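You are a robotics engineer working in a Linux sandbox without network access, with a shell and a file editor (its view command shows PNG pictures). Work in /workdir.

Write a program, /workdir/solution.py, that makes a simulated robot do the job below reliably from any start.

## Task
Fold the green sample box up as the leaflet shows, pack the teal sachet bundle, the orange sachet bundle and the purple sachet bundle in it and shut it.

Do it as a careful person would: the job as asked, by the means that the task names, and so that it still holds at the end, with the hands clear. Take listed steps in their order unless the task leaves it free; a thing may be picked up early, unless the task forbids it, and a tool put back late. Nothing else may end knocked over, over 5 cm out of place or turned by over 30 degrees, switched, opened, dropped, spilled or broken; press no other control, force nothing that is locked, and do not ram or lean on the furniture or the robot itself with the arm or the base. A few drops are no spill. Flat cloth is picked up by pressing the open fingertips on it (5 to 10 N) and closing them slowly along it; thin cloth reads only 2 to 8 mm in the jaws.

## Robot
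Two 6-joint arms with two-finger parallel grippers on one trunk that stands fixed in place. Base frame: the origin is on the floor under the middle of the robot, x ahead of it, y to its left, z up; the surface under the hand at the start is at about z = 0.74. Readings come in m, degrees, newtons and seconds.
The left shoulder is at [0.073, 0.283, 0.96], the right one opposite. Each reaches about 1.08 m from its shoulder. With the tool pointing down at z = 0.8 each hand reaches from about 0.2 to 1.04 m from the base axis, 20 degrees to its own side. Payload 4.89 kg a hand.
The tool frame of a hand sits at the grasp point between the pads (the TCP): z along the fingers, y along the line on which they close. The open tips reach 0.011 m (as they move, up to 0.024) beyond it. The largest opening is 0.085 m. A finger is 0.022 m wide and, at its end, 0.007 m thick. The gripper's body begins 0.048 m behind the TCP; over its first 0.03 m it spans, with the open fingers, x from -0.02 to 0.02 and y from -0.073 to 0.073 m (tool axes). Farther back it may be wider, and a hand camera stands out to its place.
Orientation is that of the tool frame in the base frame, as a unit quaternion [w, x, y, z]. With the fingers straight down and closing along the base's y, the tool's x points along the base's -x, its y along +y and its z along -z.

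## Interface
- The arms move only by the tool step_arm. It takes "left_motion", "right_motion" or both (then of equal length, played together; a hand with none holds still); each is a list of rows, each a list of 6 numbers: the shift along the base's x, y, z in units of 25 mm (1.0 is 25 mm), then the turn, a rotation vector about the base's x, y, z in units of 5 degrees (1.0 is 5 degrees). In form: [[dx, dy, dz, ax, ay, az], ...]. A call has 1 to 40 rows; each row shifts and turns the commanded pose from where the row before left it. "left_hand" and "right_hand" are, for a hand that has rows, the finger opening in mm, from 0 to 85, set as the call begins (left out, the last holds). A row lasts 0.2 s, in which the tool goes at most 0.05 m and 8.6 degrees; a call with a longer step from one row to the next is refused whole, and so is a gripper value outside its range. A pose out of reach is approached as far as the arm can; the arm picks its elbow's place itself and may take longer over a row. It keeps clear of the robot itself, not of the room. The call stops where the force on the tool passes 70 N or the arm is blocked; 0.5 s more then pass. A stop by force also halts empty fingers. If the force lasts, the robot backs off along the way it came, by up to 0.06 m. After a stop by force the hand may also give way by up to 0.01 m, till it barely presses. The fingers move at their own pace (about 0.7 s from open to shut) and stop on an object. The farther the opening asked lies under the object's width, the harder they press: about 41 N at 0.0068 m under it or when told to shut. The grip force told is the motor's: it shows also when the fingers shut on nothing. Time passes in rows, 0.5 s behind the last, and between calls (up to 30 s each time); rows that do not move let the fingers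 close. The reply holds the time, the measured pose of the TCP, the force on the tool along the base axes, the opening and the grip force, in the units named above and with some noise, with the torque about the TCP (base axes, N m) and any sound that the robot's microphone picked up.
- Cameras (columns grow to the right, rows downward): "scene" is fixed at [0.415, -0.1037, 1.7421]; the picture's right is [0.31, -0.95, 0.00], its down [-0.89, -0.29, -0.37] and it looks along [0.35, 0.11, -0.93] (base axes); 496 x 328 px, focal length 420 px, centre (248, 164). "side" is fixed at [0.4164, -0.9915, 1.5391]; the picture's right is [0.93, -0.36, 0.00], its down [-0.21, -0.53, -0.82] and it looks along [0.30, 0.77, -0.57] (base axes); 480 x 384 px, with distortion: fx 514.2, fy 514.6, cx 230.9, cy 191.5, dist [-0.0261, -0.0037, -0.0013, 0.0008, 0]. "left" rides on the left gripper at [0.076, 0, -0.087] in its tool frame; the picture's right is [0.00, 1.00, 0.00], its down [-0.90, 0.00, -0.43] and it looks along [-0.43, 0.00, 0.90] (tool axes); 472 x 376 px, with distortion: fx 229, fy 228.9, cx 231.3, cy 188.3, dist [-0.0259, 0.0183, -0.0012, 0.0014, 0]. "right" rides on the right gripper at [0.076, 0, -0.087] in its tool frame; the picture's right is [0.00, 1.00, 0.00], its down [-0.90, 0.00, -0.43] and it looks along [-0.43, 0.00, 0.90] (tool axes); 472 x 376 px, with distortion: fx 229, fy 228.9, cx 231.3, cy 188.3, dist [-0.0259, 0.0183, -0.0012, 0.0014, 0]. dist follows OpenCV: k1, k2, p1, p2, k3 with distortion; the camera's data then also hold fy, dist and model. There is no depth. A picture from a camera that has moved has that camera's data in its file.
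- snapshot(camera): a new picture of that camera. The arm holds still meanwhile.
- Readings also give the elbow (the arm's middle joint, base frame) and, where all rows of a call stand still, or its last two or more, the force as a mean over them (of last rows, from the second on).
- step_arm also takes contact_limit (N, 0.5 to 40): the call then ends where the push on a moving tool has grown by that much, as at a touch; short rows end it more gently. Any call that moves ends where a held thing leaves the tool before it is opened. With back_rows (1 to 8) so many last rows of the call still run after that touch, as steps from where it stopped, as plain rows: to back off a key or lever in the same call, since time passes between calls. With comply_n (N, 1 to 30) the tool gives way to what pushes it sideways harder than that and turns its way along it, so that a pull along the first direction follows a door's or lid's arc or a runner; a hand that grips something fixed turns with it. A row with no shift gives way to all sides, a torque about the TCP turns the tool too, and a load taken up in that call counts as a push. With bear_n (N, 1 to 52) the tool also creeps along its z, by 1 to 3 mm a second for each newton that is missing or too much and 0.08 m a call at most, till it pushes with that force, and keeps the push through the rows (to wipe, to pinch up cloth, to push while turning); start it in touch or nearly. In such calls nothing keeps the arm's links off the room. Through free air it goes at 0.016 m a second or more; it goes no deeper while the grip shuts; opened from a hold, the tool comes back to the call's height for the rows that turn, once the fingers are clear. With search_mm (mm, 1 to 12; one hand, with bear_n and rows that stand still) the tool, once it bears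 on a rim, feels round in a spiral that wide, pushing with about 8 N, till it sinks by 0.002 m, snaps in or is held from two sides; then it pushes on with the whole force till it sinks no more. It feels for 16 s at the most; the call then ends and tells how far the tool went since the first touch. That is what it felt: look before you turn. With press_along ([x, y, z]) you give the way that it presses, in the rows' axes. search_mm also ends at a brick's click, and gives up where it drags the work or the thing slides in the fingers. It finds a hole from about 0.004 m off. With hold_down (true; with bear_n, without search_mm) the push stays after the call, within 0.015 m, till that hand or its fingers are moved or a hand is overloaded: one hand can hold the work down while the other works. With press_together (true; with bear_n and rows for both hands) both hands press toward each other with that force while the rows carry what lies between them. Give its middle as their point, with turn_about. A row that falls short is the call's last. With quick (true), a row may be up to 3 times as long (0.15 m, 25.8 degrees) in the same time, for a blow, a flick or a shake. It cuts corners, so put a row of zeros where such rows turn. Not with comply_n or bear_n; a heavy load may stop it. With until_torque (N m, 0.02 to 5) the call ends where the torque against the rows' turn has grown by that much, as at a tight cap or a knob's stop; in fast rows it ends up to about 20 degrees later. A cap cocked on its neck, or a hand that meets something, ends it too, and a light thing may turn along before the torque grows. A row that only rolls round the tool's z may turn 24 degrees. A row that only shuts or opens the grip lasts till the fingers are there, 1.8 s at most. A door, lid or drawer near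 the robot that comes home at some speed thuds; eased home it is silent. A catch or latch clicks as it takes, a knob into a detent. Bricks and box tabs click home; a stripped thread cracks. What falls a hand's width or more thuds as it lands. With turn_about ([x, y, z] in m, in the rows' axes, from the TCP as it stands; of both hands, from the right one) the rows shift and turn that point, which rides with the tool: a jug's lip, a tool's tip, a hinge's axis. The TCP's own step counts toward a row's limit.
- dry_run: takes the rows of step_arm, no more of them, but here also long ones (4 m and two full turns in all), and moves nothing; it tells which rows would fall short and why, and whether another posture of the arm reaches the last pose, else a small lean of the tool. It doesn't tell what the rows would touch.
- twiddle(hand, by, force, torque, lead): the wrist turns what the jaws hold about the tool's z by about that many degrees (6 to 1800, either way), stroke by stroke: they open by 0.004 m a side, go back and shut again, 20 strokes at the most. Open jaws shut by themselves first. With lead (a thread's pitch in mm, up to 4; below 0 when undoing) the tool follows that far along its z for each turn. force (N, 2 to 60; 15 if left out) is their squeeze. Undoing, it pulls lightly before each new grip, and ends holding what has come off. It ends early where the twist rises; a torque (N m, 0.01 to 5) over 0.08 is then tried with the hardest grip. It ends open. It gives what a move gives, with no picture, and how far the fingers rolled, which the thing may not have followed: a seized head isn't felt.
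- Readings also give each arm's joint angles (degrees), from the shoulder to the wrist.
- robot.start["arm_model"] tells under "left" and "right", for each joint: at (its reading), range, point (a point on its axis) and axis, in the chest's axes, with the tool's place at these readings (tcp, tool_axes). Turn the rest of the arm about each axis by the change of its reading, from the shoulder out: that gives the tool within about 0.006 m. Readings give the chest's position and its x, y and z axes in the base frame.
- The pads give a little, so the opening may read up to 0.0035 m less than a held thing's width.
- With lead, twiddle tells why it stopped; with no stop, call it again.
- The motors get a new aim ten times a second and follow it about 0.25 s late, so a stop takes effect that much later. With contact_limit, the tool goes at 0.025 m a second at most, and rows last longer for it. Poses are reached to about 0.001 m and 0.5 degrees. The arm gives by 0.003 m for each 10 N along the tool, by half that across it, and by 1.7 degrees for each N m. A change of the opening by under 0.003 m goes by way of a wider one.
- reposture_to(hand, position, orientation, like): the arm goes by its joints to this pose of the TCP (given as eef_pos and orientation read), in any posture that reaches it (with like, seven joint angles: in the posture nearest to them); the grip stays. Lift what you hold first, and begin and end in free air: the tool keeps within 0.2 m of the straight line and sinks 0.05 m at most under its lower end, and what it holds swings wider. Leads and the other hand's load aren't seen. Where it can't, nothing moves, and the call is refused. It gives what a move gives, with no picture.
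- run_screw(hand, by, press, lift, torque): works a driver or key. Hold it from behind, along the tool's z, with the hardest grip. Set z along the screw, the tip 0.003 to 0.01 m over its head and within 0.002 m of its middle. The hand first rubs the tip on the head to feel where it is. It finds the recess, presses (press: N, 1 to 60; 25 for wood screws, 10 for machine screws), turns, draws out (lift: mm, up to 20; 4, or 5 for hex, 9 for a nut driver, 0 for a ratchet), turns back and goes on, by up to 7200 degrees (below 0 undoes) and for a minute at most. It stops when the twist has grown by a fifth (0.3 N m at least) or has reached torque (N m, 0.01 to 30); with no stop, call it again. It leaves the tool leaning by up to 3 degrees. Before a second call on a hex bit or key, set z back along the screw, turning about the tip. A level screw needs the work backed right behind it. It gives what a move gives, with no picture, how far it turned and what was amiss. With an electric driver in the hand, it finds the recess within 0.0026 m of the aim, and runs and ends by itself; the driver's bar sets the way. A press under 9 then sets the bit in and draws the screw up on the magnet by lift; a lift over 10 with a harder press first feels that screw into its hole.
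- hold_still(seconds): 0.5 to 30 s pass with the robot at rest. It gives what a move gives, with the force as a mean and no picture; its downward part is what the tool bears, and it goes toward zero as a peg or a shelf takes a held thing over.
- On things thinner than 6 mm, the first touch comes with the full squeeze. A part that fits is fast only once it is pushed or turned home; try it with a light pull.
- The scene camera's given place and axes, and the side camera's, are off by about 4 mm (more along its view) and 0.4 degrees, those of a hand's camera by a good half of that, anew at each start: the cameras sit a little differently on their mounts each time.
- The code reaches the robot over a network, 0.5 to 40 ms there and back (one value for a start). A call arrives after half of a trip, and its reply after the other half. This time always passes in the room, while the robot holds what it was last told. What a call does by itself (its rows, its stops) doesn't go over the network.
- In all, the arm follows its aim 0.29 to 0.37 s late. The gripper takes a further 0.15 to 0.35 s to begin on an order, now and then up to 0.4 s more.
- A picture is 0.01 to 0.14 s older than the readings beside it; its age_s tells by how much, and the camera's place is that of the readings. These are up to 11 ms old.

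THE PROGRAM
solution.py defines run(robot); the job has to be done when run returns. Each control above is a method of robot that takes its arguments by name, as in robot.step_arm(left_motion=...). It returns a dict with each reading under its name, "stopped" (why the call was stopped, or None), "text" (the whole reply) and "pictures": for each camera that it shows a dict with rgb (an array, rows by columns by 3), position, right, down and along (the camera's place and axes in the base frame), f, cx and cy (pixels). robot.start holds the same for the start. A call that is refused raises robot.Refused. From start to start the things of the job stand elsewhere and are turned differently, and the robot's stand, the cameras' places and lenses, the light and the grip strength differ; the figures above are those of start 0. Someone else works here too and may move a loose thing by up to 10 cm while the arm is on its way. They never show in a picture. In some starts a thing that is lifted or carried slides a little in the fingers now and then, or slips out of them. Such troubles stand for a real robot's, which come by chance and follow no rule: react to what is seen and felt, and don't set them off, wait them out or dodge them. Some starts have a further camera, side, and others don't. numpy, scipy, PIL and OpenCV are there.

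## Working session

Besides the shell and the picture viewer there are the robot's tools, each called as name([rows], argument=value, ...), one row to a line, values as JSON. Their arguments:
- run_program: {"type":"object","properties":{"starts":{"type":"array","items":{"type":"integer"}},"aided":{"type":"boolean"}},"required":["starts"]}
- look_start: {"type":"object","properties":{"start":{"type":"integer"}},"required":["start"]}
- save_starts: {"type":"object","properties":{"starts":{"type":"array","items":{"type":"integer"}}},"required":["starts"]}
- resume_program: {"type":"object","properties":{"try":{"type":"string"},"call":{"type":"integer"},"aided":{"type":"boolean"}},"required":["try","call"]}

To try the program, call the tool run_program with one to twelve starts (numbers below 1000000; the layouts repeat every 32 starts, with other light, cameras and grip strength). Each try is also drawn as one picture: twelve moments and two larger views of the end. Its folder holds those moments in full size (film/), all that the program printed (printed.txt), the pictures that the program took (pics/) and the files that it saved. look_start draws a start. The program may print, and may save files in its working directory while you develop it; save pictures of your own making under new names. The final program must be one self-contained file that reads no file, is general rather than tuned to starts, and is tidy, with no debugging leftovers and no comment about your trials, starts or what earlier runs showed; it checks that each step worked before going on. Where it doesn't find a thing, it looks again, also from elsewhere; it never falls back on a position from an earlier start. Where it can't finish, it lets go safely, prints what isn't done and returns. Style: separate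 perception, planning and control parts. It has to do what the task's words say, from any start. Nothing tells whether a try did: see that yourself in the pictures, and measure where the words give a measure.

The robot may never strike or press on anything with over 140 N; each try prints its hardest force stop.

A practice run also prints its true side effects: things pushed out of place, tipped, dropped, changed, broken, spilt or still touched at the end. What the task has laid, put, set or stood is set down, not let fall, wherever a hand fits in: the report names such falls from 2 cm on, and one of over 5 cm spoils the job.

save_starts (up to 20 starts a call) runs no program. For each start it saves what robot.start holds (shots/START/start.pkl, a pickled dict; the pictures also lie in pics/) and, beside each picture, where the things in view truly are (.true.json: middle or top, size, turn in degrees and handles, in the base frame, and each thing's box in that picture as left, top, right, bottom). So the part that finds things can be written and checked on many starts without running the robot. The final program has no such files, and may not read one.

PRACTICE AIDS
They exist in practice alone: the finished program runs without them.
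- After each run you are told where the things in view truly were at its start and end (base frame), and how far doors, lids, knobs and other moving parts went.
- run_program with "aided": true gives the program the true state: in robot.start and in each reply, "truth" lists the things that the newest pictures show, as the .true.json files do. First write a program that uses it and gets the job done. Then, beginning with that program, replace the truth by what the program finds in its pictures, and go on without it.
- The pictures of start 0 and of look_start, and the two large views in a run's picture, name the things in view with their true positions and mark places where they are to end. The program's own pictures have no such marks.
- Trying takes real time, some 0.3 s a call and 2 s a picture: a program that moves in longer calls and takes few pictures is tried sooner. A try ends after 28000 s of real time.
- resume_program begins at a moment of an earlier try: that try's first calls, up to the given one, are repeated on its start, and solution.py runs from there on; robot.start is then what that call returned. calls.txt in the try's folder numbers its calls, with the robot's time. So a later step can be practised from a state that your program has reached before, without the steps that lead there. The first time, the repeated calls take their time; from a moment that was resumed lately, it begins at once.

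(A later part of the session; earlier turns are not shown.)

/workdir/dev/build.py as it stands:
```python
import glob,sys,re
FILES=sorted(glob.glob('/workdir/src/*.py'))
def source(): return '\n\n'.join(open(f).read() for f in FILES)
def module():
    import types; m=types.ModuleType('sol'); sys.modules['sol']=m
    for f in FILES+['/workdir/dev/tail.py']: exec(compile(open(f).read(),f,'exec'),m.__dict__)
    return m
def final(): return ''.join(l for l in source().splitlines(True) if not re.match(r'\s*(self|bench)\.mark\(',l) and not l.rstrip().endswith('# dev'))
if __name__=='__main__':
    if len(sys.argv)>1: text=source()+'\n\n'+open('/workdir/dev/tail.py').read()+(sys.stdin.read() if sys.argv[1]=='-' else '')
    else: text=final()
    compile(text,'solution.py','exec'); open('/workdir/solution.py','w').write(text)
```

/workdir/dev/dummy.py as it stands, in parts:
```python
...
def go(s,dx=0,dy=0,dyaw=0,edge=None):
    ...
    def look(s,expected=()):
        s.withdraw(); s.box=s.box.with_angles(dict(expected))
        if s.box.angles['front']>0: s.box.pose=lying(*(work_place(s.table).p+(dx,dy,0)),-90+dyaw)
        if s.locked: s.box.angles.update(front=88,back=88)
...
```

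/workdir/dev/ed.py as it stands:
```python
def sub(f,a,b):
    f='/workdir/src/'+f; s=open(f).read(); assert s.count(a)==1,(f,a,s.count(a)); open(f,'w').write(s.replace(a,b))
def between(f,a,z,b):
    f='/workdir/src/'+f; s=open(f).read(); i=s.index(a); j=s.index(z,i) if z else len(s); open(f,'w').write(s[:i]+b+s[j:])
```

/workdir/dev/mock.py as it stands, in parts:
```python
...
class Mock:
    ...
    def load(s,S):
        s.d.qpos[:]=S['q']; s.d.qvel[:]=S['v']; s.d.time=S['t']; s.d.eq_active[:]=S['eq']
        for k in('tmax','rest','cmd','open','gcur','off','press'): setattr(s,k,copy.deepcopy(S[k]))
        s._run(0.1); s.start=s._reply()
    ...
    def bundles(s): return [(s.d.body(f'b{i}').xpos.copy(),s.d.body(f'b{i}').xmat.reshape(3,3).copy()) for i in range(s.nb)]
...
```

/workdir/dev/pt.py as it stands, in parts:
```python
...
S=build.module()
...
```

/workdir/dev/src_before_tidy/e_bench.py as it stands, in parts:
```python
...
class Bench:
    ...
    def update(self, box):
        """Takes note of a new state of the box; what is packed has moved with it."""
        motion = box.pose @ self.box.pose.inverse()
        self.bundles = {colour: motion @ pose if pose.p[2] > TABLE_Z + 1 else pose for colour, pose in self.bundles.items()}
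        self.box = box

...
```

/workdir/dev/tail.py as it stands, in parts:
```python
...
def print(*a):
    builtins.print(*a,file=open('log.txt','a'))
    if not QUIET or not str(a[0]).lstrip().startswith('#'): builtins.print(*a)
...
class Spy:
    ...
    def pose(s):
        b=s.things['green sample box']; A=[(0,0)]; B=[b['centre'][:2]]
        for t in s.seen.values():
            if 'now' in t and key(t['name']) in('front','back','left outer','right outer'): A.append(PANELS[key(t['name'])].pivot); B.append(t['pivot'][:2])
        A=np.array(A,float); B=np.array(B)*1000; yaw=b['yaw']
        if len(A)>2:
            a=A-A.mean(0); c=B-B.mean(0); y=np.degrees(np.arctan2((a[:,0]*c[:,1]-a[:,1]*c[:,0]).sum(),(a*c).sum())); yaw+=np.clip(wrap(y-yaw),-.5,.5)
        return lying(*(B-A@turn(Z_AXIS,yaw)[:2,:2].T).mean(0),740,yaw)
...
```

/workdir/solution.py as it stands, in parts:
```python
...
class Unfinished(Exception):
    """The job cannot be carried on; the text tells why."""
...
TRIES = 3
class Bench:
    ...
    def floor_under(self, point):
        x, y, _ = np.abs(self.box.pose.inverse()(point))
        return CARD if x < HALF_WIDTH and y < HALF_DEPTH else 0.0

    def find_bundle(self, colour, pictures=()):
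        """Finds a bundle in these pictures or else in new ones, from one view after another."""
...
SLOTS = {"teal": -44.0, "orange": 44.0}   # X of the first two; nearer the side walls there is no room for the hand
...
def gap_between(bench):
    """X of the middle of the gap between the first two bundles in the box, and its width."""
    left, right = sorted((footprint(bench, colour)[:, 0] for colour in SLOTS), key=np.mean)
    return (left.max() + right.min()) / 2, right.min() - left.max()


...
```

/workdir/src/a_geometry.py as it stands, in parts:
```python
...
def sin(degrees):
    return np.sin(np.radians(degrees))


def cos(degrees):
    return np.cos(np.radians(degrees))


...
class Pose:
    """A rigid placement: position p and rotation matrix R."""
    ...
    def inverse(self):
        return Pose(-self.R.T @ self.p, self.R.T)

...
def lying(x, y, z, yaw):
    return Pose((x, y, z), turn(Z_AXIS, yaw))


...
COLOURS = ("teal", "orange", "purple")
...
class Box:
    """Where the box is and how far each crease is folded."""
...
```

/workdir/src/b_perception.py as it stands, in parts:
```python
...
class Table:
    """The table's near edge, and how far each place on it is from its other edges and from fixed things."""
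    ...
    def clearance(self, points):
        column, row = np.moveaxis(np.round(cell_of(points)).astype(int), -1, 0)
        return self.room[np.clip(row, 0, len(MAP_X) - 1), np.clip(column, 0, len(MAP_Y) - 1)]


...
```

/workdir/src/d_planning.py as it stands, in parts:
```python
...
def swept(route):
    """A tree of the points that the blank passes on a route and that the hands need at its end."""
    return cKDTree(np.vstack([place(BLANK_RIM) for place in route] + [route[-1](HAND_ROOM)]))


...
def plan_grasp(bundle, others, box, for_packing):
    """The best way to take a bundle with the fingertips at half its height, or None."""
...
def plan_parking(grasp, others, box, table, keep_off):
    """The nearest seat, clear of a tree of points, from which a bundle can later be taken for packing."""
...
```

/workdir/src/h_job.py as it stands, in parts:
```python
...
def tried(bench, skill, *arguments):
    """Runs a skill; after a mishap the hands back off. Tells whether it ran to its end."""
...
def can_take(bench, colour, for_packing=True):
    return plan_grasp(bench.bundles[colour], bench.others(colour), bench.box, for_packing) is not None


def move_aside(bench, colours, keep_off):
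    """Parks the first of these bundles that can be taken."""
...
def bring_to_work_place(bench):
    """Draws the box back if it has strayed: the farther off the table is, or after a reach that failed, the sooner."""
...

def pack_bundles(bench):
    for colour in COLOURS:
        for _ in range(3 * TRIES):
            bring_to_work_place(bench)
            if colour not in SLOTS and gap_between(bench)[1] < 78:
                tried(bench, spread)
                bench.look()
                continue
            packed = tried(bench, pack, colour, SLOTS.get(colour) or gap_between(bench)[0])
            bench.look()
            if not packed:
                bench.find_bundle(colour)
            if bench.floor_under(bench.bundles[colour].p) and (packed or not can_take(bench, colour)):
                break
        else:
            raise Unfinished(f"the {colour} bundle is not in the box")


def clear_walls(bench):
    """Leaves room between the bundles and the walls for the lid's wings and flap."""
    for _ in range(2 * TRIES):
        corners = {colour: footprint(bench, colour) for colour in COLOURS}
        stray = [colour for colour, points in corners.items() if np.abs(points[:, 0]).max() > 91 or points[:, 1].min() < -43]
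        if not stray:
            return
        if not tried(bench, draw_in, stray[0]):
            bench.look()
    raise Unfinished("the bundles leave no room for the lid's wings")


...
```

run_program(starts=[121,529,524,506], aided=true)

```text
start 121: the program ran to its end; ended at 878 s after 446 calls; force stops 0; side effects: none; picture: runs/066_start121/film.png
truly, at the start (base frame, m): green sample box middle [0.83, -0.106, 0.741], turned 51.0 degrees; teal sachet bundle middle [0.894, 0.213, 0.751], turned -48.0 degrees; green sample box inside top [0.827, -0.103, 0.743], turned 51.0 degrees; orange sachet bundle middle [1.04, 0.194, 0.751], turned -174.0 degrees; purple sachet bundle middle [0.802, -0.335, 0.751], turned 21.0 degrees; green sample box tuck flap middle [0.651, 0.039, 0.741], turned to -0.0 degrees (shut 90.0, open 0.0); green sample box left inner wall middle [0.706, -0.259, 0.741], turned to -0.0 degrees (shut 90.0, open 0.0); green sample box left wall top middle [0.725, -0.236, 0.741], turned to -0.0 degrees (shut 90.0, open 0.0); green sample box left outer wall middle [0.744, -0.212, 0.741], turned to -0.0 degrees (shut 90.0, open 0.0); green sample box left back ear middle [0.69, -0.156, 0.741], turned to 0.0 degrees (shut 90.0, open 0.0); green sample box lid middle [0.708, -0.008, 0.741], turned to -0.0 degrees (shut 90.0, open 0.0); green sample box left front ear middle [0.81, -0.254, 0.741], turned to -0.0 degrees (shut 90.0, open 0.0); green sample box right lid wing middle [0.781, 0.084, 0.741], turned to 0.0 degrees (shut 90.0, open 0.0); green sample box left lid wing middle [0.634, -0.098, 0.741], turned to 0.0 degrees (shut 90.0, open 0.0); green sample box back wall middle [0.768, -0.056, 0.741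], turned to -0.0 degrees (shut 90.0, open 0.0); green sample box right back ear middle [0.85, 0.042, 0.741], turned to 0.0 degrees (shut 90.0, open 0.0)
truly, at the end (base frame, m): green sample box middle [0.716, -0.035, 0.741], turned -91.0 degrees; teal sachet bundle middle [0.724, 0.023, 0.754], turned -4.0 degrees; green sample box inside top [0.72, -0.035, 0.743], turned -91.0 degrees; orange sachet bundle middle [0.716, -0.093, 0.754], turned 178.0 degrees; purple sachet bundle middle [0.722, -0.038, 0.754], turned -2.0 degrees; green sample box right wall top middle [0.713, -0.14, 0.796], turned to 91.1 degrees (shut 90.0, open 0.0); green sample box left wall top middle [0.718, 0.071, 0.796], turned to 91.5 degrees (shut 90.0, open 0.0); green sample box right lid wing middle [0.714, -0.132, 0.774], turned to 88.9 degrees (shut 90.0, open 0.0); green sample box left lid wing middle [0.719, 0.063, 0.774], turned to 88.9 degrees (shut 90.0, open 0.0); green sample box right outer wall middle [0.713, -0.143, 0.769], turned to 89.5 degrees (shut 90.0, open 0.0); green sample box right inner wall middle [0.713, -0.136, 0.77], turned to 88.2 degrees (shut 90.0, open 0.0); green sample box left outer wall middle [0.718, 0.074, 0.769], turned to 89.5 degrees (shut 90.0, open 0.0); green sample box right front ear middle [0.684, -0.139, 0.768], turned to 89.4 degrees (shut 90.0, open 0.0); green sample box left inner wall middle [0.718, 0.067, 0.77], turned to 87.7 degrees (shut 90.0, open 0.0); green sample box left front ear middle [0.689, 0.071, 0.768], turned to 89.4 degrees (shut 90.0, open 0.0); green sample box right back ear middle [0.742, -0.14, 0.767], turned to 89.4 degrees (shut 90.0, open 0.0)
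truly, parts that move: green sample box tuck flap turns from 90 (shut) to 0 (open) degrees: -0 at the start, -0 to 119.5 on the way, 88.3 at the end; green sample box left inner wall turns from 90 (shut) to 0 (open) degrees: -0 at the start, -0 to 108.3 on the way, 87.7 at the end; green sample box left wall top turns from 90 (shut) to 0 (open) degrees: -0 at the start, -0.9 to 99.2 on the way, 91.5 at the end; green sample box left outer wall turns from 90 (shut) to 0 (open) degrees: -0 at the start, -0.1 to 90.4 on the way, 89.5 at the end; green sample box left back ear turns from 90 (shut) to 0 (open) degrees: 0 at the start, -70.7 to 147.7 on the way, 89.4 at the end; green sample box lid turns from 90 (shut) to 0 (open) degrees: -0 at the start, -18.5 to 91.3 on the way, 91.2 at the end; green sample box left front ear turns from 90 (shut) to 0 (open) degrees: -0 at the start, -4.6 to 149.2 on the way, 89.4 at the end; green sample box right lid wing turns from 90 (shut) to 0 (open) degrees: 0 at the start, 0 to 149 on the way, 88.9 at the end
   edge 626.0 {'teal': (array([892., 214.]), array([-2.,  1.])), 'orange': (array([1044.,  195.]), array([4., 1.])), 'purple': (array([ 799., -337.]), array([-3., -2.]))}
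pack: the teal bundle slipped out of the fingers
The box is folded, packed and shut.

start 529: the program ran to its end; ended at 845 s after 404 calls; force stops 0; side effects: none; picture: runs/066_start529/film.png
truly, at the start (base frame, m): green sample box middle [0.876, -0.028, 0.741], turned 99.0 degrees; teal sachet bundle middle [0.969, 0.37, 0.751], turned -29.0 degrees; green sample box inside top [0.872, -0.029, 0.743], turned 99.0 degrees; orange sachet bundle middle [0.712, 0.174, 0.751], turned 18.0 degrees; purple sachet bundle middle [0.827, -0.42, 0.751], turned -151.0 degrees; green sample box right inner wall middle [0.846, 0.166, 0.741], turned to 0.0 degrees (shut 90.0, open 0.0); green sample box right lid wing middle [0.703, 0.064, 0.741], turned to 0.0 degrees (shut 90.0, open 0.0); green sample box right back ear middle [0.78, 0.086, 0.741], turned to 0.0 degrees (shut 90.0, open 0.0); green sample box right wall top middle [0.851, 0.137, 0.741], turned to -0.0 degrees (shut 90.0, open 0.0); green sample box left lid wing middle [0.738, -0.167, 0.741], turned to 0.0 degrees (shut 90.0, open 0.0); green sample box tuck flap middle [0.648, -0.063, 0.741], turned to 0.0 degrees (shut 90.0, open 0.0); green sample box right outer wall middle [0.856, 0.106, 0.741], turned to -0.0 degrees (shut 90.0, open 0.0); green sample box lid middle [0.721, -0.052, 0.741], turned to -0.0 degrees (shut 90.0, open 0.0); green sample box left back ear middle [0.819, -0.166, 0.741], turned to 0.0 degrees (shut 90.0, open 0.0); green sample box right front ear middle [0.934, 0.109, 0.741], turned to -0.0 degrees (shut 90.0, open 0.0); green sample box back wall middle [0.798, -0.04, 0.741], turned to -0.0 degrees (shut 90.0, open 0.0)
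truly, at the end (base frame, m): green sample box middle [0.71, -0.035, 0.741], turned -91.0 degrees; teal sachet bundle middle [0.719, 0.023, 0.754], turned -5.0 degrees; green sample box inside top [0.714, -0.035, 0.743], turned -91.0 degrees; orange sachet bundle middle [0.716, -0.093, 0.754], turned 3.0 degrees; purple sachet bundle middle [0.711, -0.037, 0.754], turned 178.0 degrees; green sample box right wall top middle [0.707, -0.14, 0.797], turned to 90.1 degrees (shut 90.0, open 0.0); green sample box left wall top middle [0.712, 0.07, 0.796], turned to 90.7 degrees (shut 90.0, open 0.0); green sample box right lid wing middle [0.708, -0.132, 0.774], turned to 88.9 degrees (shut 90.0, open 0.0); green sample box left lid wing middle [0.713, 0.062, 0.774], turned to 88.9 degrees (shut 90.0, open 0.0); green sample box right outer wall middle [0.707, -0.144, 0.769], turned to 89.5 degrees (shut 90.0, open 0.0); green sample box right inner wall middle [0.707, -0.136, 0.77], turned to 89.1 degrees (shut 90.0, open 0.0); green sample box left outer wall middle [0.712, 0.073, 0.769], turned to 89.5 degrees (shut 90.0, open 0.0); green sample box left inner wall middle [0.712, 0.066, 0.77], turned to 88.6 degrees (shut 90.0, open 0.0); green sample box right front ear middle [0.678, -0.139, 0.768], turned to 89.4 degrees (shut 90.0, open 0.0); green sample box left front ear middle [0.683, 0.071, 0.768], turned to 89.4 degrees (shut 90.0, open 0.0); green sample box right back ear middle [0.736, -0.141, 0.767], turned to 89.4 degrees (shut 90.0, open 0.0)
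truly, parts that move: green sample box right inner wall turns from 90 (shut) to 0 (open) degrees: 0 at the start, 0 to 109.5 on the way, 89.1 at the end; green sample box right lid wing turns from 90 (shut) to 0 (open) degrees: 0 at the start, -0.4 to 149.9 on the way, 88.9 at the end; green sample box right back ear turns from 90 (shut) to 0 (open) degrees: 0 at the start, -71.4 to 148.1 on the way, 89.4 at the end; green sample box right wall top turns from 90 (shut) to 0 (open) degrees: -0 at the start, -0 to 98.7 on the way, 90.1 at the end; green sample box left lid wing turns from 90 (shut) to 0 (open) degrees: 0 at the start, 0 to 151 on the way, 88.9 at the end; green sample box tuck flap turns from 90 (shut) to 0 (open) degrees: 0 at the start, -0.7 to 121.6 on the way, 88.3 at the end; green sample box right outer wall turns from 90 (shut) to 0 (open) degrees: -0 at the start, -1.3 to 90.4 on the way, 89.5 at the end; green sample box lid turns from 90 (shut) to 0 (open) degrees: -0 at the start, -15.9 to 91.3 on the way, 91.2 at the end
   edge 626.0 {'teal': (array([965., 370.]), array([-4.,  0.])), 'orange': (array([709., 171.]), array([-3., -3.])), 'purple': (array([ 831., -421.]), array([ 4., -1.]))}
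The box is folded, packed and shut.

start 524: the program ran to its end; ended at 969 s after 487 calls; force stops 0; side effects: none; picture: runs/066_start524/film.png
truly, at the start (base frame, m): green sample box middle [0.866, -0.058, 0.741], turned 98.0 degrees; teal sachet bundle middle [0.739, 0.205, 0.751], turned 176.0 degrees; green sample box inside top [0.862, -0.058, 0.743], turned 98.0 degrees; orange sachet bundle middle [1.051, 0.052, 0.751], turned 165.0 degrees; purple sachet bundle middle [0.897, -0.357, 0.751], turned 61.0 degrees; green sample box right lid wing middle [0.694, 0.038, 0.741], turned to 0.0 degrees (shut 90.0, open 0.0); green sample box right back ear middle [0.772, 0.058, 0.741], turned to 0.0 degrees (shut 90.0, open 0.0); green sample box right inner wall middle [0.84, 0.138, 0.741], turned to -0.0 degrees (shut 90.0, open 0.0); green sample box right wall top middle [0.844, 0.108, 0.741], turned to -0.0 degrees (shut 90.0, open 0.0); green sample box right outer wall middle [0.848, 0.077, 0.741], turned to -0.0 degrees (shut 90.0, open 0.0); green sample box left lid wing middle [0.725, -0.194, 0.741], turned to 0.0 degrees (shut 90.0, open 0.0); green sample box left back ear middle [0.805, -0.194, 0.741], turned to 0.0 degrees (shut 90.0, open 0.0); green sample box left inner wall middle [0.891, -0.253, 0.741], turned to 0.0 degrees (shut 90.0, open 0.0); green sample box lid middle [0.71, -0.078, 0.741], turned to -0.0 degrees (shut 90.0, open 0.0); green sample box tuck flap middle [0.637, -0.088, 0.741], turned to -0.0 degrees (shut 90.0, open 0.0); green sample box right front ear middle [0.926, 0.079, 0.741], turned to -0.0 degrees (shut 90.0, open 0.0)
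truly, at the end (base frame, m): green sample box middle [0.741, -0.036, 0.741], turned -90.0 degrees; teal sachet bundle middle [0.743, 0.025, 0.754], turned 178.0 degrees; green sample box inside top [0.745, -0.036, 0.743], turned -90.0 degrees; orange sachet bundle middle [0.743, -0.093, 0.754], turned -179.0 degrees; purple sachet bundle middle [0.742, -0.034, 0.754], turned 0.0 degrees; green sample box right wall top middle [0.741, -0.141, 0.797], turned to 89.4 degrees (shut 90.0, open 0.0); green sample box left wall top middle [0.741, 0.07, 0.797], turned to 89.4 degrees (shut 90.0, open 0.0); green sample box right lid wing middle [0.742, -0.133, 0.774], turned to 88.9 degrees (shut 90.0, open 0.0); green sample box right outer wall middle [0.741, -0.144, 0.769], turned to 89.5 degrees (shut 90.0, open 0.0); green sample box left lid wing middle [0.742, 0.062, 0.774], turned to 88.9 degrees (shut 90.0, open 0.0); green sample box right inner wall middle [0.741, -0.137, 0.77], turned to 89.9 degrees (shut 90.0, open 0.0); green sample box right front ear middle [0.711, -0.141, 0.768], turned to 89.4 degrees (shut 90.0, open 0.0); green sample box left outer wall middle [0.741, 0.073, 0.769], turned to 89.5 degrees (shut 90.0, open 0.0); green sample box left inner wall middle [0.741, 0.066, 0.77], turned to 89.9 degrees (shut 90.0, open 0.0); green sample box left front ear middle [0.712, 0.07, 0.768], turned to 89.4 degrees (shut 90.0, open 0.0); green sample box right back ear middle [0.769, -0.141, 0.767], turned to 89.4 degrees (shut 90.0, open 0.0)
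truly, parts that move: green sample box right lid wing turns from 90 (shut) to 0 (open) degrees: 0 at the start, 0 to 149.6 on the way, 88.9 at the end; green sample box right back ear turns from 90 (shut) to 0 (open) degrees: 0 at the start, -70.9 to 146.7 on the way, 89.4 at the end; green sample box right inner wall turns from 90 (shut) to 0 (open) degrees: -0 at the start, -0 to 108.9 on the way, 89.9 at the end; green sample box right wall top turns from 90 (shut) to 0 (open) degrees: -0 at the start, -0 to 99.3 on the way, 89.4 at the end; green sample box right outer wall turns from 90 (shut) to 0 (open) degrees: -0 at the start, -1.2 to 90.5 on the way, 89.5 at the end; green sample box left lid wing turns from 90 (shut) to 0 (open) degrees: 0 at the start, 0 to 148.2 on the way, 88.9 at the end; green sample box left back ear turns from 90 (shut) to 0 (open) degrees: 0 at the start, -70.9 to 143.4 on the way, 89.4 at the end; green sample box left inner wall turns from 90 (shut) to 0 (open) degrees: 0 at the start, 0 to 110.3 on the way, 89.9 at the end
   edge 678.0 {'teal': (array([740., 207.]), array([1., 2.])), 'orange': (array([1055.,   54.]), array([4., 2.])), 'purple': (array([ 894., -358.]), array([-3., -1.]))}
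pack: the orange bundle slipped out of the fingers
pack: the orange bundle is not in the fingers
pack: the orange bundle is not in the fingers
The box is folded, packed and shut.

start 506: the program ran to its end; ended at 795 s after 386 calls; force stops 0; side effects: none; picture: runs/066_start506/film.png
truly, at the start (base frame, m): green sample box middle [0.757, -0.048, 0.741], turned -128.0 degrees; teal sachet bundle middle [0.78, 0.288, 0.751], turned 38.0 degrees; green sample box inside top [0.76, -0.051, 0.743], turned -128.0 degrees; orange sachet bundle middle [1.011, 0.249, 0.751], turned -161.0 degrees; purple sachet bundle middle [0.888, -0.429, 0.751], turned -88.0 degrees; green sample box right inner wall middle [0.635, -0.203, 0.741], turned to 0.0 degrees (shut 90.0, open 0.0); green sample box right back ear middle [0.739, -0.196, 0.741], turned to 0.0 degrees (shut 90.0, open 0.0); green sample box right wall top middle [0.653, -0.179, 0.741], turned to -0.0 degrees (shut 90.0, open 0.0); green sample box right lid wing middle [0.808, -0.237, 0.741], turned to 0.0 degrees (shut 90.0, open 0.0); green sample box right outer wall middle [0.672, -0.155, 0.741], turned to -0.0 degrees (shut 90.0, open 0.0); green sample box left front ear middle [0.775, 0.1, 0.741], turned to -0.0 degrees (shut 90.0, open 0.0); green sample box right front ear middle [0.617, -0.1, 0.741], turned to -0.0 degrees (shut 90.0, open 0.0); green sample box back wall middle [0.819, -0.097, 0.741], turned to -0.0 degrees (shut 90.0, open 0.0); green sample box left inner wall middle [0.879, 0.106, 0.741], turned to 0.0 degrees (shut 90.0, open 0.0); green sample box lid middle [0.88, -0.145, 0.741], turned to -0.0 degrees (shut 90.0, open 0.0); green sample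 box left wall top middle [0.86, 0.083, 0.741], turned to 0.0 degrees (shut 90.0, open 0.0)
truly, at the end (base frame, m): green sample box middle [0.709, -0.037, 0.741], turned -88.0 degrees; teal sachet bundle middle [0.716, 0.024, 0.754], turned -4.0 degrees; green sample box inside top [0.713, -0.037, 0.743], turned -88.0 degrees; purple sachet bundle middle [0.715, -0.041, 0.754], turned 2.0 degrees; green sample box left wall top middle [0.705, 0.068, 0.797], turned to 90.1 degrees (shut 90.0, open 0.0); green sample box right wall top middle [0.713, -0.143, 0.797], turned to 89.5 degrees (shut 90.0, open 0.0); green sample box left lid wing middle [0.71, 0.06, 0.774], turned to 88.9 degrees (shut 90.0, open 0.0); green sample box right lid wing middle [0.717, -0.135, 0.774], turned to 88.9 degrees (shut 90.0, open 0.0); green sample box left outer wall middle [0.705, 0.071, 0.769], turned to 89.5 degrees (shut 90.0, open 0.0); green sample box left inner wall middle [0.705, 0.064, 0.77], turned to 89.1 degrees (shut 90.0, open 0.0); green sample box right outer wall middle [0.713, -0.146, 0.769], turned to 89.5 degrees (shut 90.0, open 0.0); green sample box right inner wall middle [0.713, -0.139, 0.77], turned to 89.7 degrees (shut 90.0, open 0.0); green sample box left front ear middle [0.677, 0.067, 0.767], turned to 89.4 degrees (shut 90.0, open 0.0); green sample box left back ear middle [0.736, 0.069, 0.769], turned to 89.4 degrees (shut 90.0, open 0.0); green sample box right front ear middle [0.684, -0.143, 0.767], turned to 89.4 degrees (shut 90.0, open 0.0); green sample box right back ear middle [0.743, -0.141, 0.769], turned to 89.4 degrees (shut 90.0, open 0.0)
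truly, parts that move: green sample box right inner wall turns from 90 (shut) to 0 (open) degrees: 0 at the start, 0 to 109.4 on the way, 89.7 at the end; green sample box right back ear turns from 90 (shut) to 0 (open) degrees: 0 at the start, -72.9 to 144.4 on the way, 89.4 at the end; green sample box right wall top turns from 90 (shut) to 0 (open) degrees: -0 at the start, -0 to 99.5 on the way, 89.5 at the end; green sample box right lid wing turns from 90 (shut) to 0 (open) degrees: 0 at the start, 0 to 148.6 on the way, 88.9 at the end; green sample box right outer wall turns from 90 (shut) to 0 (open) degrees: -0 at the start, -0.1 to 90.4 on the way, 89.5 at the end; green sample box left front ear turns from 90 (shut) to 0 (open) degrees: -0 at the start, -5.8 to 145 on the way, 89.4 at the end; green sample box right front ear turns from 90 (shut) to 0 (open) degrees: -0 at the start, -5.8 to 149.7 on the way, 89.4 at the end; green sample box back wall turns from 90 (shut) to 0 (open) degrees: -0 at the start, -0 to 160.9 on the way, 87.6 at the end
   edge 626.0 {'teal': (array([778., 287.]), array([-2., -1.])), 'orange': (array([1017.,  249.]), array([6., 0.])), 'purple': (array([ 886., -428.]), array([-2.,  1.]))}
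The box is folded, packed and shut.
```

```bash
cd /workdir; for s in 121 529 524 506; do echo == $s; grep -n "" runs/066_start$s/log.txt | sed -n '/ tipped /,$p' | cut -d: -f2- | grep -v "STOP\|wedged\|flap in\|tipped" | sed 's/ lw=[0-9]* rw=[0-9]*//; s/ FL \[[^]]*\]//; s/ sp[0-9]*//' | cut -c1-140; done; echo; grep -n "orange" runs/066_start524/log.txt | sed -n 2,40p | cut -c1-150 | tail -22
```

```text
== 121
#414 813s released d[-0.3 -1.1 -0.5] yaw-0 t0 front=84 back=91 lid=74 flap=98 FR [-0.3  0.9  3.2]
#416 820s lowered d[-0.3 -1.1 -0.5] yaw-0 t0 front=84 back=91 lid=91 flap=88 lw=89 FR [-0.3  0.1  5.7]
#417 823s off d[-0.3 -1.1 -0.5] yaw-0 t0 front=84 back=91 lid=91 flap=88 FR [-0.3 -0.4  0.9]
#423 828S LOOK [711.4 -36. ] -92.5 err[-1.4  1.5] 0.4 ov0.86 lid=95/91? flap=90/88? lw=88/89 rw=90/89 cpu95
#430 846s ajar -3.6 d[-1.1  1.6 -0.5] yaw0 t0 front=84 back=91 lid=91 flap=88 lw=89 FR [0.2 0.6 0.1]
#432 852s down -6.0 d[-1.1  1.6 -0.5] yaw0 t0 front=84 back=91 lid=91 flap=88 lw=89 FR [-1.8  0.2  3.6]
#436 864s squared d[-1.2  4.5 -0.5] yaw1 t0 front=89 back=91 lid=91 flap=88 FR [ 0.1 -0.1 -0. ]
#439 871s ajar -3.8 d[-1.2  4.5 -0.5] yaw1 t0 front=89 back=91 lid=91 flap=88 lw=89 FR [-0.3 -0.3  0.3]
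#446 878S LOOK [713.8 -34.9] -91.7 err[-0.3  1.9] 0.4 ov0.85 lid=95/91? flap=90/88? lw=88/89 rw=90/89 cpu101
The box is folded, packed and shut.
== 529
#372 782s released d[-1.  -3.  -0.5] yaw-0 t0 front=84 back=91 lid=73 flap=98 FR [-0.3  3.4  3.7]
#374 788s lowered d[-1.  -3.  -0.5] yaw-0 t0 front=84 back=91 lid=91 flap=88 lw=89 FR [ 0.9 -0.6  4.2]
#375 790s off d[-1.  -3.  -0.5] yaw-0 t0 front=84 back=91 lid=91 flap=88 FR [ 0.3 -0.1 -0.3]
#381 795S LOOK [706.7 -35.4] -92.1 err[-0.4  0.3] 0.5 ov0.87 lid=95/91? flap=90/88? lw=89/89 rw=90/89 cpu84
#388 812s ajar -3.7 d[-0.4  0.3 -0.5] yaw0 t0 front=84 back=91 lid=91 flap=88 lw=89 FR [0.4 0.1 0.3]
#390 817s down -6.0 d[-0.4  0.3 -0.5] yaw0 t0 front=84 back=91 lid=91 flap=88 lw=89 FR [ 1.2 -0.6  2.9]
#394 829s squared d[-0.5  3.3 -0.5] yaw1 t0 front=89 back=91 lid=91 flap=88 FR [ 0.1 -0.   0.1]
#397 838s ajar -3.7 d[-0.5  3.3 -0.5] yaw1 t0 front=89 back=91 lid=91 flap=88 lw=89 FR [-0.2 -0.5 -0.4]
#404 845S LOOK [709.5 -35.3] -91.7 err[-0.3  0.2] 0.3 ov0.85 lid=95/91? flap=90/88? lw=89/89 rw=90/89 cpu88
The box is folded, packed and shut.
== 524
#455 904s released d[ 1.1 -1.1 -0.5] yaw-0 t0 front=84 back=91 lid=74 flap=98 FR [0.2 1.9 4. ]
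#457 911s lowered d[ 1.1 -1.1 -0.5] yaw-0 t0 front=84 back=91 lid=91 flap=88 lw=89 FR [ 0.5 -0.4  3.8]
#458 914s off d[ 1.1 -0.1 -0.5] yaw-0 t0 front=84 back=91 lid=91 flap=88 lw=89 FR [ 0.2  0.9 -0.1]
#464 919S LOOK [738.  -34.4] -90.2 err[1.3 1.7] -0.1 ov0.87 lid=95/91? flap=90/88? lw=90/89 rw=92/89 cpu108
#471 936s ajar -3.2 d[ 1.6  2.  -0.5] yaw0 t0 front=84 back=91 lid=91 flap=88 lw=89 FR [ 0.2 -1.9 -0.4]
#473 942s down -3.8 d[ 1.6  2.  -0.5] yaw0 t0 front=84 back=91 lid=91 flap=88 lw=89 FR [0.3 0.8 1.5]
#477 955s squared d[ 1.6  3.  -0.5] yaw0 t0 front=89 back=91 lid=91 flap=88 FR [-0.1  0.   0.1]
#480 962s ajar -3.7 d[ 1.6  3.  -0.5] yaw0 t0 front=89 back=91 lid=91 flap=88 lw=89 FR [-0.3 -0.3  0.4]
#487 969S LOOK [739.8 -34.1] -89.9 err[1.5 1.2] -0.1 ov0.85 lid=95/91? flap=90/88? lw=90/89 rw=92/89 cpu112
The box is folded, packed and shut.
== 506
#354 727s released d[-2.3  0.1 -0.5] yaw0 t0 front=84 back=91 lid=70 flap=93 FR [-1.  -0.1  4.5]
#356 734s lowered d[-2.3  0.1 -0.5] yaw0 t0 front=84 back=88 lid=90 flap=88 FR [ 0.1 -1.3  2.5]
#357 736s off d[-2.3  0.1 -0.5] yaw0 t0 front=84 back=88 lid=90 flap=88 FR [-0.3  0.4 -0.2]
#363 741S LOOK [707.  -38.7] -89.0 err[-1.4 -0.7] 0.3 ov0.88 lid=92/90? flap=87/88? lw=90/89 rw=90/89 cpu75
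#370 761s ajar 2.4 d[-1.8 -1.  -0.5] yaw0 t0 front=84 back=88 lid=92 flap=86 FR [-0.8 -0.1 -0.2]
#372 767s down -6.0 d[-1.7 -0.  -0.5] yaw0 t0 front=84 back=88 lid=95 flap=84 FR [-1.  -1.6  3.5]
#376 779s squared d[-1.7  2.  -0.5] yaw1 t0 front=91 back=88 lid=95 flap=84 FR [-0.1 -0.1 -0.1]
#379 788s ajar -3.9 d[-1.7  2.  -0.5] yaw1 t0 front=91 back=88 lid=95 flap=84 FR [-0.8  0.1 -0.2]
#386 794S LOOK [709.9 -38.8] -88.2 err[-1.5 -0.8] 0.3 ov0.85 lid=95/95? flap=90/84? lw=90/89 rw=90/89 cpu82
The box is folded, packed and shut.

8:#33 72s inspect orange 0.75 true in box [  82.9 -197.8   11. ] yaw-23 t0 err[-2.  1.  0.] 1
11:#42 88s inspect orange 0.76 true in box [ 272.9 -195.1   11. ] yaw-22 t0 err[-1.  1.  0.] 0
69:#277 617s inspect orange 0.80 true in box [-261.7  276.    11. ] yaw-14 t0 err[0. 1. 0.] 0
72:pack: the orange bundle slipped out of the fingers
74:#292 639s inspect orange 0.81 true in box [-269.8   36.9   11. ] yaw-0 t0 err[0. 1. 0.] 1
76:pack: the orange bundle is not in the fingers
79:#308 659s inspect orange 0.81 true in box [-273.5  -19.6   11. ] yaw3 t0 err[0. 1. 0.] 0
81:pack: the orange bundle is not in the fingers
83:#322 678s inspect orange 0.81 true in box [-212.7   31.9   11. ] yaw3 t0 err[0. 1. 0.] 1
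88:#334 698s inspect orange 0.80 true in box [45.3  2.4 14. ] yaw-0 t0 err[0.6 0.3 0. ] 1
92:#346 713s inspect orange 0.80 true in box [70.4  2.2 14. ] yaw2 t0 err[0.7 0.3 0. ] 0
99:#364 740s inspect orange 0.80 true in box [70.4  2.5 14. ] yaw2 t0 err[ 0.4 -0.6  0. ] 0
103:#376 756s inspect orange 0.80 true in box [69.9  2.1 14. ] yaw2 t0 err[ 0.8 -0.1  0. ] 0
106:#383 765s inspect orange 0.81 true in box [57.9  1.1 14. ] yaw2 t0 err[ 0.8 -0.1  0. ] 0
```

```bash
cd /workdir; for f in runs/05[3-9]_*/log.txt runs/06*/log.txt; do awk -v F=${f:5:13} '/slipped out|not in the fingers|does not go in/ {print F, "|", substr(p2,1,60), "|", substr(p1,1,58), "|", $0} {p2=p1; p1=$0}' $f; done | sed 's/true in box//g; s/  */ /g; s/stopped in //; s/: the held thing.*|/ |/; s/ bundle//; s/of the fingers//' | cut -c1-170 | tail -40
```

```text
053_start13/l | #18 41s inspect teal 0.78 [277.7 182.9 11. ] ya | #21 46s gripped 0.0 [363.8 163.3 11. ] yaw-85 | park: the teal is not in the fingers
053_start9/lo | #228 492s gripped 52.0 [-317.7 114.9 11. ] ya | #229 STOP row 8 (left hand) | pack: the teal slipped out 
061_start17/l | #23 STOP row 3 (left hand) | park: the orange is not in the fingers
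061_start17/l | #263 579s gripped 52.1 [-359.6 72.5 11. ] ya | #264 STOP row 7 (left hand) | pack: the orange slipped out 
061_start3/lo | #18 37s inspect purple 0.84 [ 177.2 -182.6 11. | #21 42s gripped 0.0 [ 254.7 -231.5 11. ] yaw | park: the purple is not in the fingers
061_start9/lo | #238 506s inspect teal 0.83 [-332.3 80.3 11. | #241 512s gripped 0.0 [-424.5 96.3 11. ] y | pack: the teal is not in the fingers
062_start37/l | #235 499s gripped 52.0 [-369.6 316.5 11. ] ya | #236 STOP row 8 (left hand) | pack: the orange slipped out 
066_start121/ | #261 565s gripped 51.9 [-256.2 176.5 11. ] ya | #262 STOP row 16 (left hand) | pack: the teal slipped out 
066_start524/ | #280 622s gripped 52.2 [-262.7 277. 11. ] ya | #281 STOP row 16 (left hand) | pack: the orange slipped out 
066_start524/ | #292 639s inspect orange 0.81 [-269.8 36.9 1 | #295 644s gripped 52.0 [-269.8 36.9 11. ] | pack: the orange is not in the fingers
066_start524/ | #308 659s inspect orange 0.81 [-273.5 -19.6 1 | #311 665s gripped 0.3 [-212.3 32.2 11. ] y | pack: the orange is not in the fingers
```

```bash
cd /workdir/dev; cat > nudge.py <<'E'
from pt import *
from multiprocessing import Pool
from collections import Counter
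cv2.setNumThreads(1)
def one(r):
    rng=np.random.default_rng(len(r)+sum(map(ord,r))); out=[]
    for f in sorted(glob.glob(r+'/state_*.pkl')):
        d=pickle.load(open(f,'rb'))
        if d['ask'] and 'left outer' in d['ask'][2]: break
    box=Box(Pose(*d['box'][0]),d['box'][1]); B={c:Pose(*p) for c,p in d['bundles'].items()}; T=Table.__new__(Table); vars(T).update(d['table'])
    for i,c in enumerate(COLOURS):
        others=[B[k] for k in COLOURS[i+1:]]
        for _ in range(10):
            a=rng.uniform(0,360); q=lying(*(B[c].p+rng.uniform(60,100)*np.array([cos(a),sin(a),0])),B[c].yaw+rng.uniform(-30,30))
            x,y,_=box.pose.inverse()(q.p)
            if any(np.linalg.norm(q.p-o.p)<80 for o in others) or (abs(x)<160 and abs(y)<100) or T.clearance(q.p)<40 or q.p[0]<T.edge+40: continue
            if plan_grasp(q,others,box,True): k='ok'
            else:
                g=plan_grasp(q,others,box,False); k='none'
                if g:
                    try: s=plan_parking(g,others,box,T,swept([box.pose])); k='park'; 
                    except Unfinished: k='nospot'
            out.append((k,r[-6:],c,q.p[:2].round(),round(min([np.linalg.norm(q.p-o.p) for o in others]+[999])),(round(x),round(y)),box.pose.inverse()(s.p)[:2].round() if k=='park' else None))
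    return out
if __name__=='__main__':
    with Pool(2) as P: R=sum(P.map(one,sorted(glob.glob('/workdir/runs/06[126]_*'))),[])
    print(Counter(r[0] for r in R))
    for k in('park','nospot','none'):
        for r in [r for r in R if r[0]==k][::2][:9]: print(*r)
E
time python3 nudge.py
```

```text
Counter({'ok': 658, 'park': 54, 'none': 5})
park start1 orange [811. 143.] 486 (-180, 109) [-238.  157.]
park tart12 orange [1079.  209.] 599 (-245, 323) [-234.  245.]
park tart12 orange [1066.  285.] 668 (-320, 310) [-315.  264.]
park tart15 teal [1021.  259.] 203 (-288, 373) [-290.  312.]
park tart15 teal [1022.  194.] 230 (-223, 373) [-230.  311.]
park tart16 orange [1015.  330.] 692 (-347, 375) [-360.  301.]
park start6 orange [975. 307.] 695 (-341, 265) [-334.  230.]
park start6 orange [1001.  363.] 756 (-397, 291) [-394.  230.]
park start9 orange [1032.  381.] 739 (-422, 370) [-421.  297.]
none tart12 orange [1109.  231.] 629 (-267, 354) None
none art121 orange [1091.  186.] 637 (-236, 374) None
none art506 orange [1081.  175.] 633 (-204, 382) None
real	0m31.057s
user	0m53.195s
sys	0m0.597s
```

```bash
cd /workdir/dev; python3 - <<'E'
from ed import *
between('h_job.py','def pack_bundles(bench):','def clear_walls','''def pack_bundles(bench):
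    for number, colour in enumerate(COLOURS):
        for _ in range(4 * TRIES):
            bring_to_work_place(bench)
            if not can_take(bench, colour):
                move_aside(bench, COLOURS[number:], swept([bench.box.pose]))
                bench.look()
            elif colour not in SLOTS and gap_between(bench)[1] < 78:
                tried(bench, spread)
                bench.look()
            elif try_packing(bench, colour):
                break
        else:
            raise Unfinished(f"the {colour} bundle is not in the box")


''')
sub('h_job.py','def pack_bundles(bench):','''def try_packing(bench, colour):
    """Tells whether the bundle ends in the box, either set down there or where it cannot be taken again."""
    packed = tried(bench, pack, colour, SLOTS.get(colour) or gap_between(bench)[0])
    bench.look()
    if not packed:
        bench.find_bundle(colour)
    return bench.floor_under(bench.bundles[colour].p) and (packed or not can_take(bench, colour))


def pack_bundles(bench):''')
E
timeout 550 python3 - <<'E'
import dummy
from dummy import *
pb=dummy.pack_bundles
def forced(b):
    b.bundles['teal']=b.box.pose@lying(-180,109,0,90); b.bundles['orange']=b.box.pose@lying(-300,372,0,20); print([S.can_take(b,c) for c in COLOURS])
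    mv=S.move_aside
    def m(b,c,k): mv(b,c,k); print('parked',c,{k:b.box.pose.inverse()(p.p).round() for k,p in b.bundles.items()})
    S.move_aside=m; pb(b); print({k:b.box.pose.inverse()(p.p).round() for k,p in b.bundles.items()})
dummy.pack_bundles=forced
dummy.go(9)
E
cd ..; python3 dev/build.py; awk 'length>128 {print FNR": "length}' solution.py; grep -n "mark\b\|truth\|# dev" solution.py | grep -v "for mark in\|mark\[" ; md5sum solution.py; cp solution.py dev/solution_067.py
```

```text
[False, False, True]
parked ('teal', 'orange', 'purple') {'teal': array([-235.,  148.,    0.]), 'orange': array([-300.,  372.,    0.]), 'purple': array([265., 128.,   0.])}
parked ('orange', 'purple') {'teal': array([-44.,   0.,   3.]), 'orange': array([-295.,  328.,    0.]), 'purple': array([265., 128.,   0.])}
{'teal': array([-44.,   0.,   3.]), 'orange': array([44.,  0.,  3.]), 'purple': array([0., 0., 3.])}
9 e574 643s withdraw:98/104/253 park:26/82/186 slide:66/76/265 fold_front:191/78/239 lift_back:102/79/162 fold_back:121/86/233 fold_ears:197/80/150 fold_side:219/96/180 pack:34/78/224 spread:253/76/248 draw_in:239/27/270 fold_wing:242/102/271 fold_flap:174/111/98 shut_lid:158/84/253 press_lid:225/84/272
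5e14c981a8a10fc34e1bccfd6ffe8b21  solution.py
```

run_program(starts=[1001,1002,1003,1007,1008,1009,1010,1011,1012,1016,1018,1021], aided=false)

```text
start 1001: the program ran to its end; ended at 782 s after 403 calls; force stops 0; side effects: none; picture: runs/067_start1001/film.png
truly, at the start (base frame, m): green sample box middle [0.744, -0.015, 0.741], turned -107.0 degrees; teal sachet bundle middle [0.742, 0.294, 0.751], turned 138.0 degrees; green sample box inside top [0.748, -0.016, 0.743], turned -107.0 degrees; orange sachet bundle middle [1.002, 0.347, 0.751], turned 84.0 degrees; purple sachet bundle middle [0.852, -0.275, 0.751], turned 39.0 degrees; green sample box right inner wall middle [0.688, -0.204, 0.741], turned to 0.0 degrees (shut 90.0, open 0.0); green sample box right wall top middle [0.697, -0.175, 0.741], turned to 0.0 degrees (shut 90.0, open 0.0); green sample box right outer wall middle [0.705, -0.145, 0.741], turned to -0.0 degrees (shut 90.0, open 0.0); green sample box right front ear middle [0.633, -0.115, 0.741], turned to -0.0 degrees (shut 90.0, open 0.0); green sample box right back ear middle [0.782, -0.159, 0.741], turned to 0.0 degrees (shut 90.0, open 0.0); green sample box right lid wing middle [0.861, -0.172, 0.741], turned to 0.0 degrees (shut 90.0, open 0.0); green sample box front wall middle [0.669, 0.007, 0.741], turned to 0.0 degrees (shut 90.0, open 0.0); green sample box back wall middle [0.82, -0.038, 0.741], turned to -0.0 degrees (shut 90.0, open 0.0); green sample box left front ear middle [0.706, 0.129, 0.741], turned to -0.0 degrees (shut 90.0, open 0.0); green sample box lid middle [0.894, -0.06, 0.741], turned to -0.0 degrees (shut 90.0, open 0.0); green sample box left inner wall middle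 [0.8, 0.174, 0.741], turned to 0.0 degrees (shut 90.0, open 0.0)
truly, at the end (base frame, m): green sample box middle [0.667, -0.037, 0.741], turned -87.0 degrees; teal sachet bundle middle [0.663, 0.022, 0.754], turned -177.0 degrees; green sample box inside top [0.67, -0.036, 0.743], turned -87.0 degrees; orange sachet bundle middle [0.677, -0.096, 0.754], turned 7.0 degrees; purple sachet bundle middle [0.67, -0.039, 0.754], turned 3.0 degrees; green sample box left wall top middle [0.661, 0.068, 0.796], turned to 91.7 degrees (shut 90.0, open 0.0); green sample box right wall top middle [0.672, -0.142, 0.796], turned to 91.3 degrees (shut 90.0, open 0.0); green sample box left lid wing middle [0.662, 0.061, 0.774], turned to 88.9 degrees (shut 90.0, open 0.0); green sample box right lid wing middle [0.673, -0.134, 0.774], turned to 88.9 degrees (shut 90.0, open 0.0); green sample box left outer wall middle [0.66, 0.072, 0.769], turned to 89.5 degrees (shut 90.0, open 0.0); green sample box left inner wall middle [0.661, 0.065, 0.77], turned to 87.6 degrees (shut 90.0, open 0.0); green sample box right outer wall middle [0.673, -0.145, 0.769], turned to 89.5 degrees (shut 90.0, open 0.0); green sample box right inner wall middle [0.672, -0.138, 0.77], turned to 88.0 degrees (shut 90.0, open 0.0); green sample box left front ear middle [0.631, 0.067, 0.768], turned to 89.4 degrees (shut 90.0, open 0.0); green sample box right front ear middle [0.643, -0.143, 0.768], turned to 89.4 degrees (shut 90.0, open 0.0); green sample box left back ear middle [0.689, 0.07, 0.767], turned to 89.4 degrees (shut 90.0, open 0.0)
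truly, parts that move: green sample box right inner wall turns from 90 (shut) to 0 (open) degrees: 0 at the start, 0 to 106.3 on the way, 88 at the end; green sample box right wall top turns from 90 (shut) to 0 (open) degrees: 0 at the start, 0 to 99.5 on the way, 91.3 at the end; green sample box right outer wall turns from 90 (shut) to 0 (open) degrees: -0 at the start, -0 to 90.5 on the way, 89.5 at the end; green sample box right front ear turns from 90 (shut) to 0 (open) degrees: -0 at the start, -4.4 to 145.6 on the way, 89.4 at the end; green sample box right back ear turns from 90 (shut) to 0 (open) degrees: 0 at the start, -74.2 to 149 on the way, 89.4 at the end; green sample box right lid wing turns from 90 (shut) to 0 (open) degrees: 0 at the start, -0.4 to 148.1 on the way, 88.9 at the end; green sample box front wall turns from 90 (shut) to 0 (open) degrees: 0 at the start, -0.3 to 136.8 on the way, 89 at the end; green sample box back wall turns from 90 (shut) to 0 (open) degrees: -0 at the start, -0 to 161.3 on the way, 91.4 at the end
The box is folded, packed and shut.

start 1002: the program ran to its end; ended at 770 s after 387 calls; force stops 0; side effects: none; picture: runs/067_start1002/film.png
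truly, at the start (base frame, m): green sample box middle [0.754, -0.076, 0.741], turned -84.0 degrees; teal sachet bundle middle [0.961, 0.222, 0.751], turned 21.0 degrees; green sample box inside top [0.758, -0.075, 0.743], turned -84.0 degrees; orange sachet bundle middle [0.847, 0.176, 0.751], turned 88.0 degrees; purple sachet bundle middle [0.759, -0.42, 0.751], turned 101.0 degrees; green sample box left inner wall middle [0.732, 0.12, 0.741], turned to 0.0 degrees (shut 90.0, open 0.0); green sample box left wall top middle [0.736, 0.09, 0.741], turned to -0.0 degrees (shut 90.0, open 0.0); green sample box right front ear middle [0.692, -0.211, 0.741], turned to -0.0 degrees (shut 90.0, open 0.0); green sample box left front ear middle [0.663, 0.042, 0.741], turned to -0.0 degrees (shut 90.0, open 0.0); green sample box left outer wall middle [0.739, 0.06, 0.741], turned to -0.0 degrees (shut 90.0, open 0.0); green sample box right wall top middle [0.773, -0.241, 0.741], turned to 0.0 degrees (shut 90.0, open 0.0); green sample box right inner wall middle [0.776, -0.271, 0.741], turned to 0.0 degrees (shut 90.0, open 0.0); green sample box right outer wall middle [0.77, -0.211, 0.741], turned to -0.0 degrees (shut 90.0, open 0.0); green sample box front wall middle [0.676, -0.084, 0.741], turned to 0.0 degrees (shut 90.0, open 0.0); green sample box left back ear middle [0.817, 0.06, 0.741], turned to 0.0 degrees (shut 90.0, open 0.0); green sample box right back ear middle [0.846, -0.193, 0.741], turned to 0.0 degrees (shut 90.0, open 0.0)
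truly, at the end (base frame, m): green sample box middle [0.704, -0.018, 0.741], turned -92.0 degrees; teal sachet bundle middle [0.71, 0.04, 0.754], turned -2.0 degrees; green sample box inside top [0.708, -0.018, 0.743], turned -92.0 degrees; orange sachet bundle middle [0.703, -0.075, 0.754], turned 178.0 degrees; purple sachet bundle middle [0.708, -0.014, 0.754], turned 178.0 degrees; green sample box right wall top middle [0.7, -0.123, 0.797], turned to 88.5 degrees (shut 90.0, open 0.0); green sample box left wall top middle [0.707, 0.087, 0.797], turned to 89.5 degrees (shut 90.0, open 0.0); green sample box right lid wing middle [0.7, -0.115, 0.774], turned to 88.9 degrees (shut 90.0, open 0.0); green sample box left lid wing middle [0.708, 0.08, 0.774], turned to 88.9 degrees (shut 90.0, open 0.0); green sample box right outer wall middle [0.699, -0.126, 0.769], turned to 89.5 degrees (shut 90.0, open 0.0); green sample box right inner wall middle [0.7, -0.119, 0.77], turned to 90.7 degrees (shut 90.0, open 0.0); green sample box left outer wall middle [0.708, 0.091, 0.769], turned to 89.5 degrees (shut 90.0, open 0.0); green sample box right front ear middle [0.67, -0.122, 0.768], turned to 89.4 degrees (shut 90.0, open 0.0); green sample box left inner wall middle [0.707, 0.084, 0.77], turned to 89.8 degrees (shut 90.0, open 0.0); green sample box left front ear middle [0.678, 0.088, 0.768], turned to 89.4 degrees (shut 90.0, open 0.0); green sample box right back ear middle [0.728, -0.124, 0.767], turned to 89.4 degrees (shut 90.0, open 0.0)
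truly, parts that move: green sample box left inner wall turns from 90 (shut) to 0 (open) degrees: 0 at the start, 0 to 106.6 on the way, 89.8 at the end; green sample box left wall top turns from 90 (shut) to 0 (open) degrees: -0 at the start, -0.9 to 99.6 on the way, 89.5 at the end; green sample box right front ear turns from 90 (shut) to 0 (open) degrees: -0 at the start, -6.1 to 152.4 on the way, 89.4 at the end; green sample box left front ear turns from 90 (shut) to 0 (open) degrees: -0 at the start, -6.1 to 141.6 on the way, 89.4 at the end; green sample box left outer wall turns from 90 (shut) to 0 (open) degrees: -0 at the start, -0.1 to 90.4 on the way, 89.5 at the end; green sample box right wall top turns from 90 (shut) to 0 (open) degrees: 0 at the start, -0.1 to 99.3 on the way, 88.5 at the end; green sample box right inner wall turns from 90 (shut) to 0 (open) degrees: 0 at the start, 0 to 110 on the way, 90.7 at the end; green sample box right outer wall turns from 90 (shut) to 0 (open) degrees: -0 at the start, -0 to 90.5 on the way, 89.5 at the end
pack: the teal bundle is not in the fingers
The box is folded, packed and shut.

start 1003: the program ran to its end; ended at 827 s after 420 calls; force stops 0; side effects: none; picture: runs/067_start1003/film.png
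truly, at the start (base frame, m): green sample box middle [0.884, 0.083, 0.741], turned 97.0 degrees; teal sachet bundle middle [0.794, 0.381, 0.751], turned 85.0 degrees; green sample box inside top [0.88, 0.082, 0.743], turned 97.0 degrees; orange sachet bundle middle [0.723, 0.278, 0.751], turned -67.0 degrees; purple sachet bundle middle [0.757, -0.34, 0.751], turned -177.0 degrees; green sample box right lid wing middle [0.715, 0.181, 0.741], turned to 0.0 degrees (shut 90.0, open 0.0); green sample box right back ear middle [0.792, 0.2, 0.741], turned to 0.0 degrees (shut 90.0, open 0.0); green sample box right inner wall middle [0.861, 0.278, 0.741], turned to 0.0 degrees (shut 90.0, open 0.0); green sample box right wall top middle [0.865, 0.248, 0.741], turned to -0.0 degrees (shut 90.0, open 0.0); green sample box left lid wing middle [0.742, -0.052, 0.741], turned to 0.0 degrees (shut 90.0, open 0.0); green sample box right outer wall middle [0.869, 0.218, 0.741], turned to -0.0 degrees (shut 90.0, open 0.0); green sample box left back ear middle [0.822, -0.053, 0.741], turned to 0.0 degrees (shut 90.0, open 0.0); green sample box tuck flap middle [0.656, 0.056, 0.741], turned to 0.0 degrees (shut 90.0, open 0.0); green sample box lid middle [0.729, 0.064, 0.741], turned to -0.0 degrees (shut 90.0, open 0.0); green sample box left inner wall middle [0.908, -0.113, 0.741], turned to 0.0 degrees (shut 90.0, open 0.0); green sample box back wall middle [0.806, 0.073, 0.741], turned to -0.0 degrees (shut 90.0, open 0.0)
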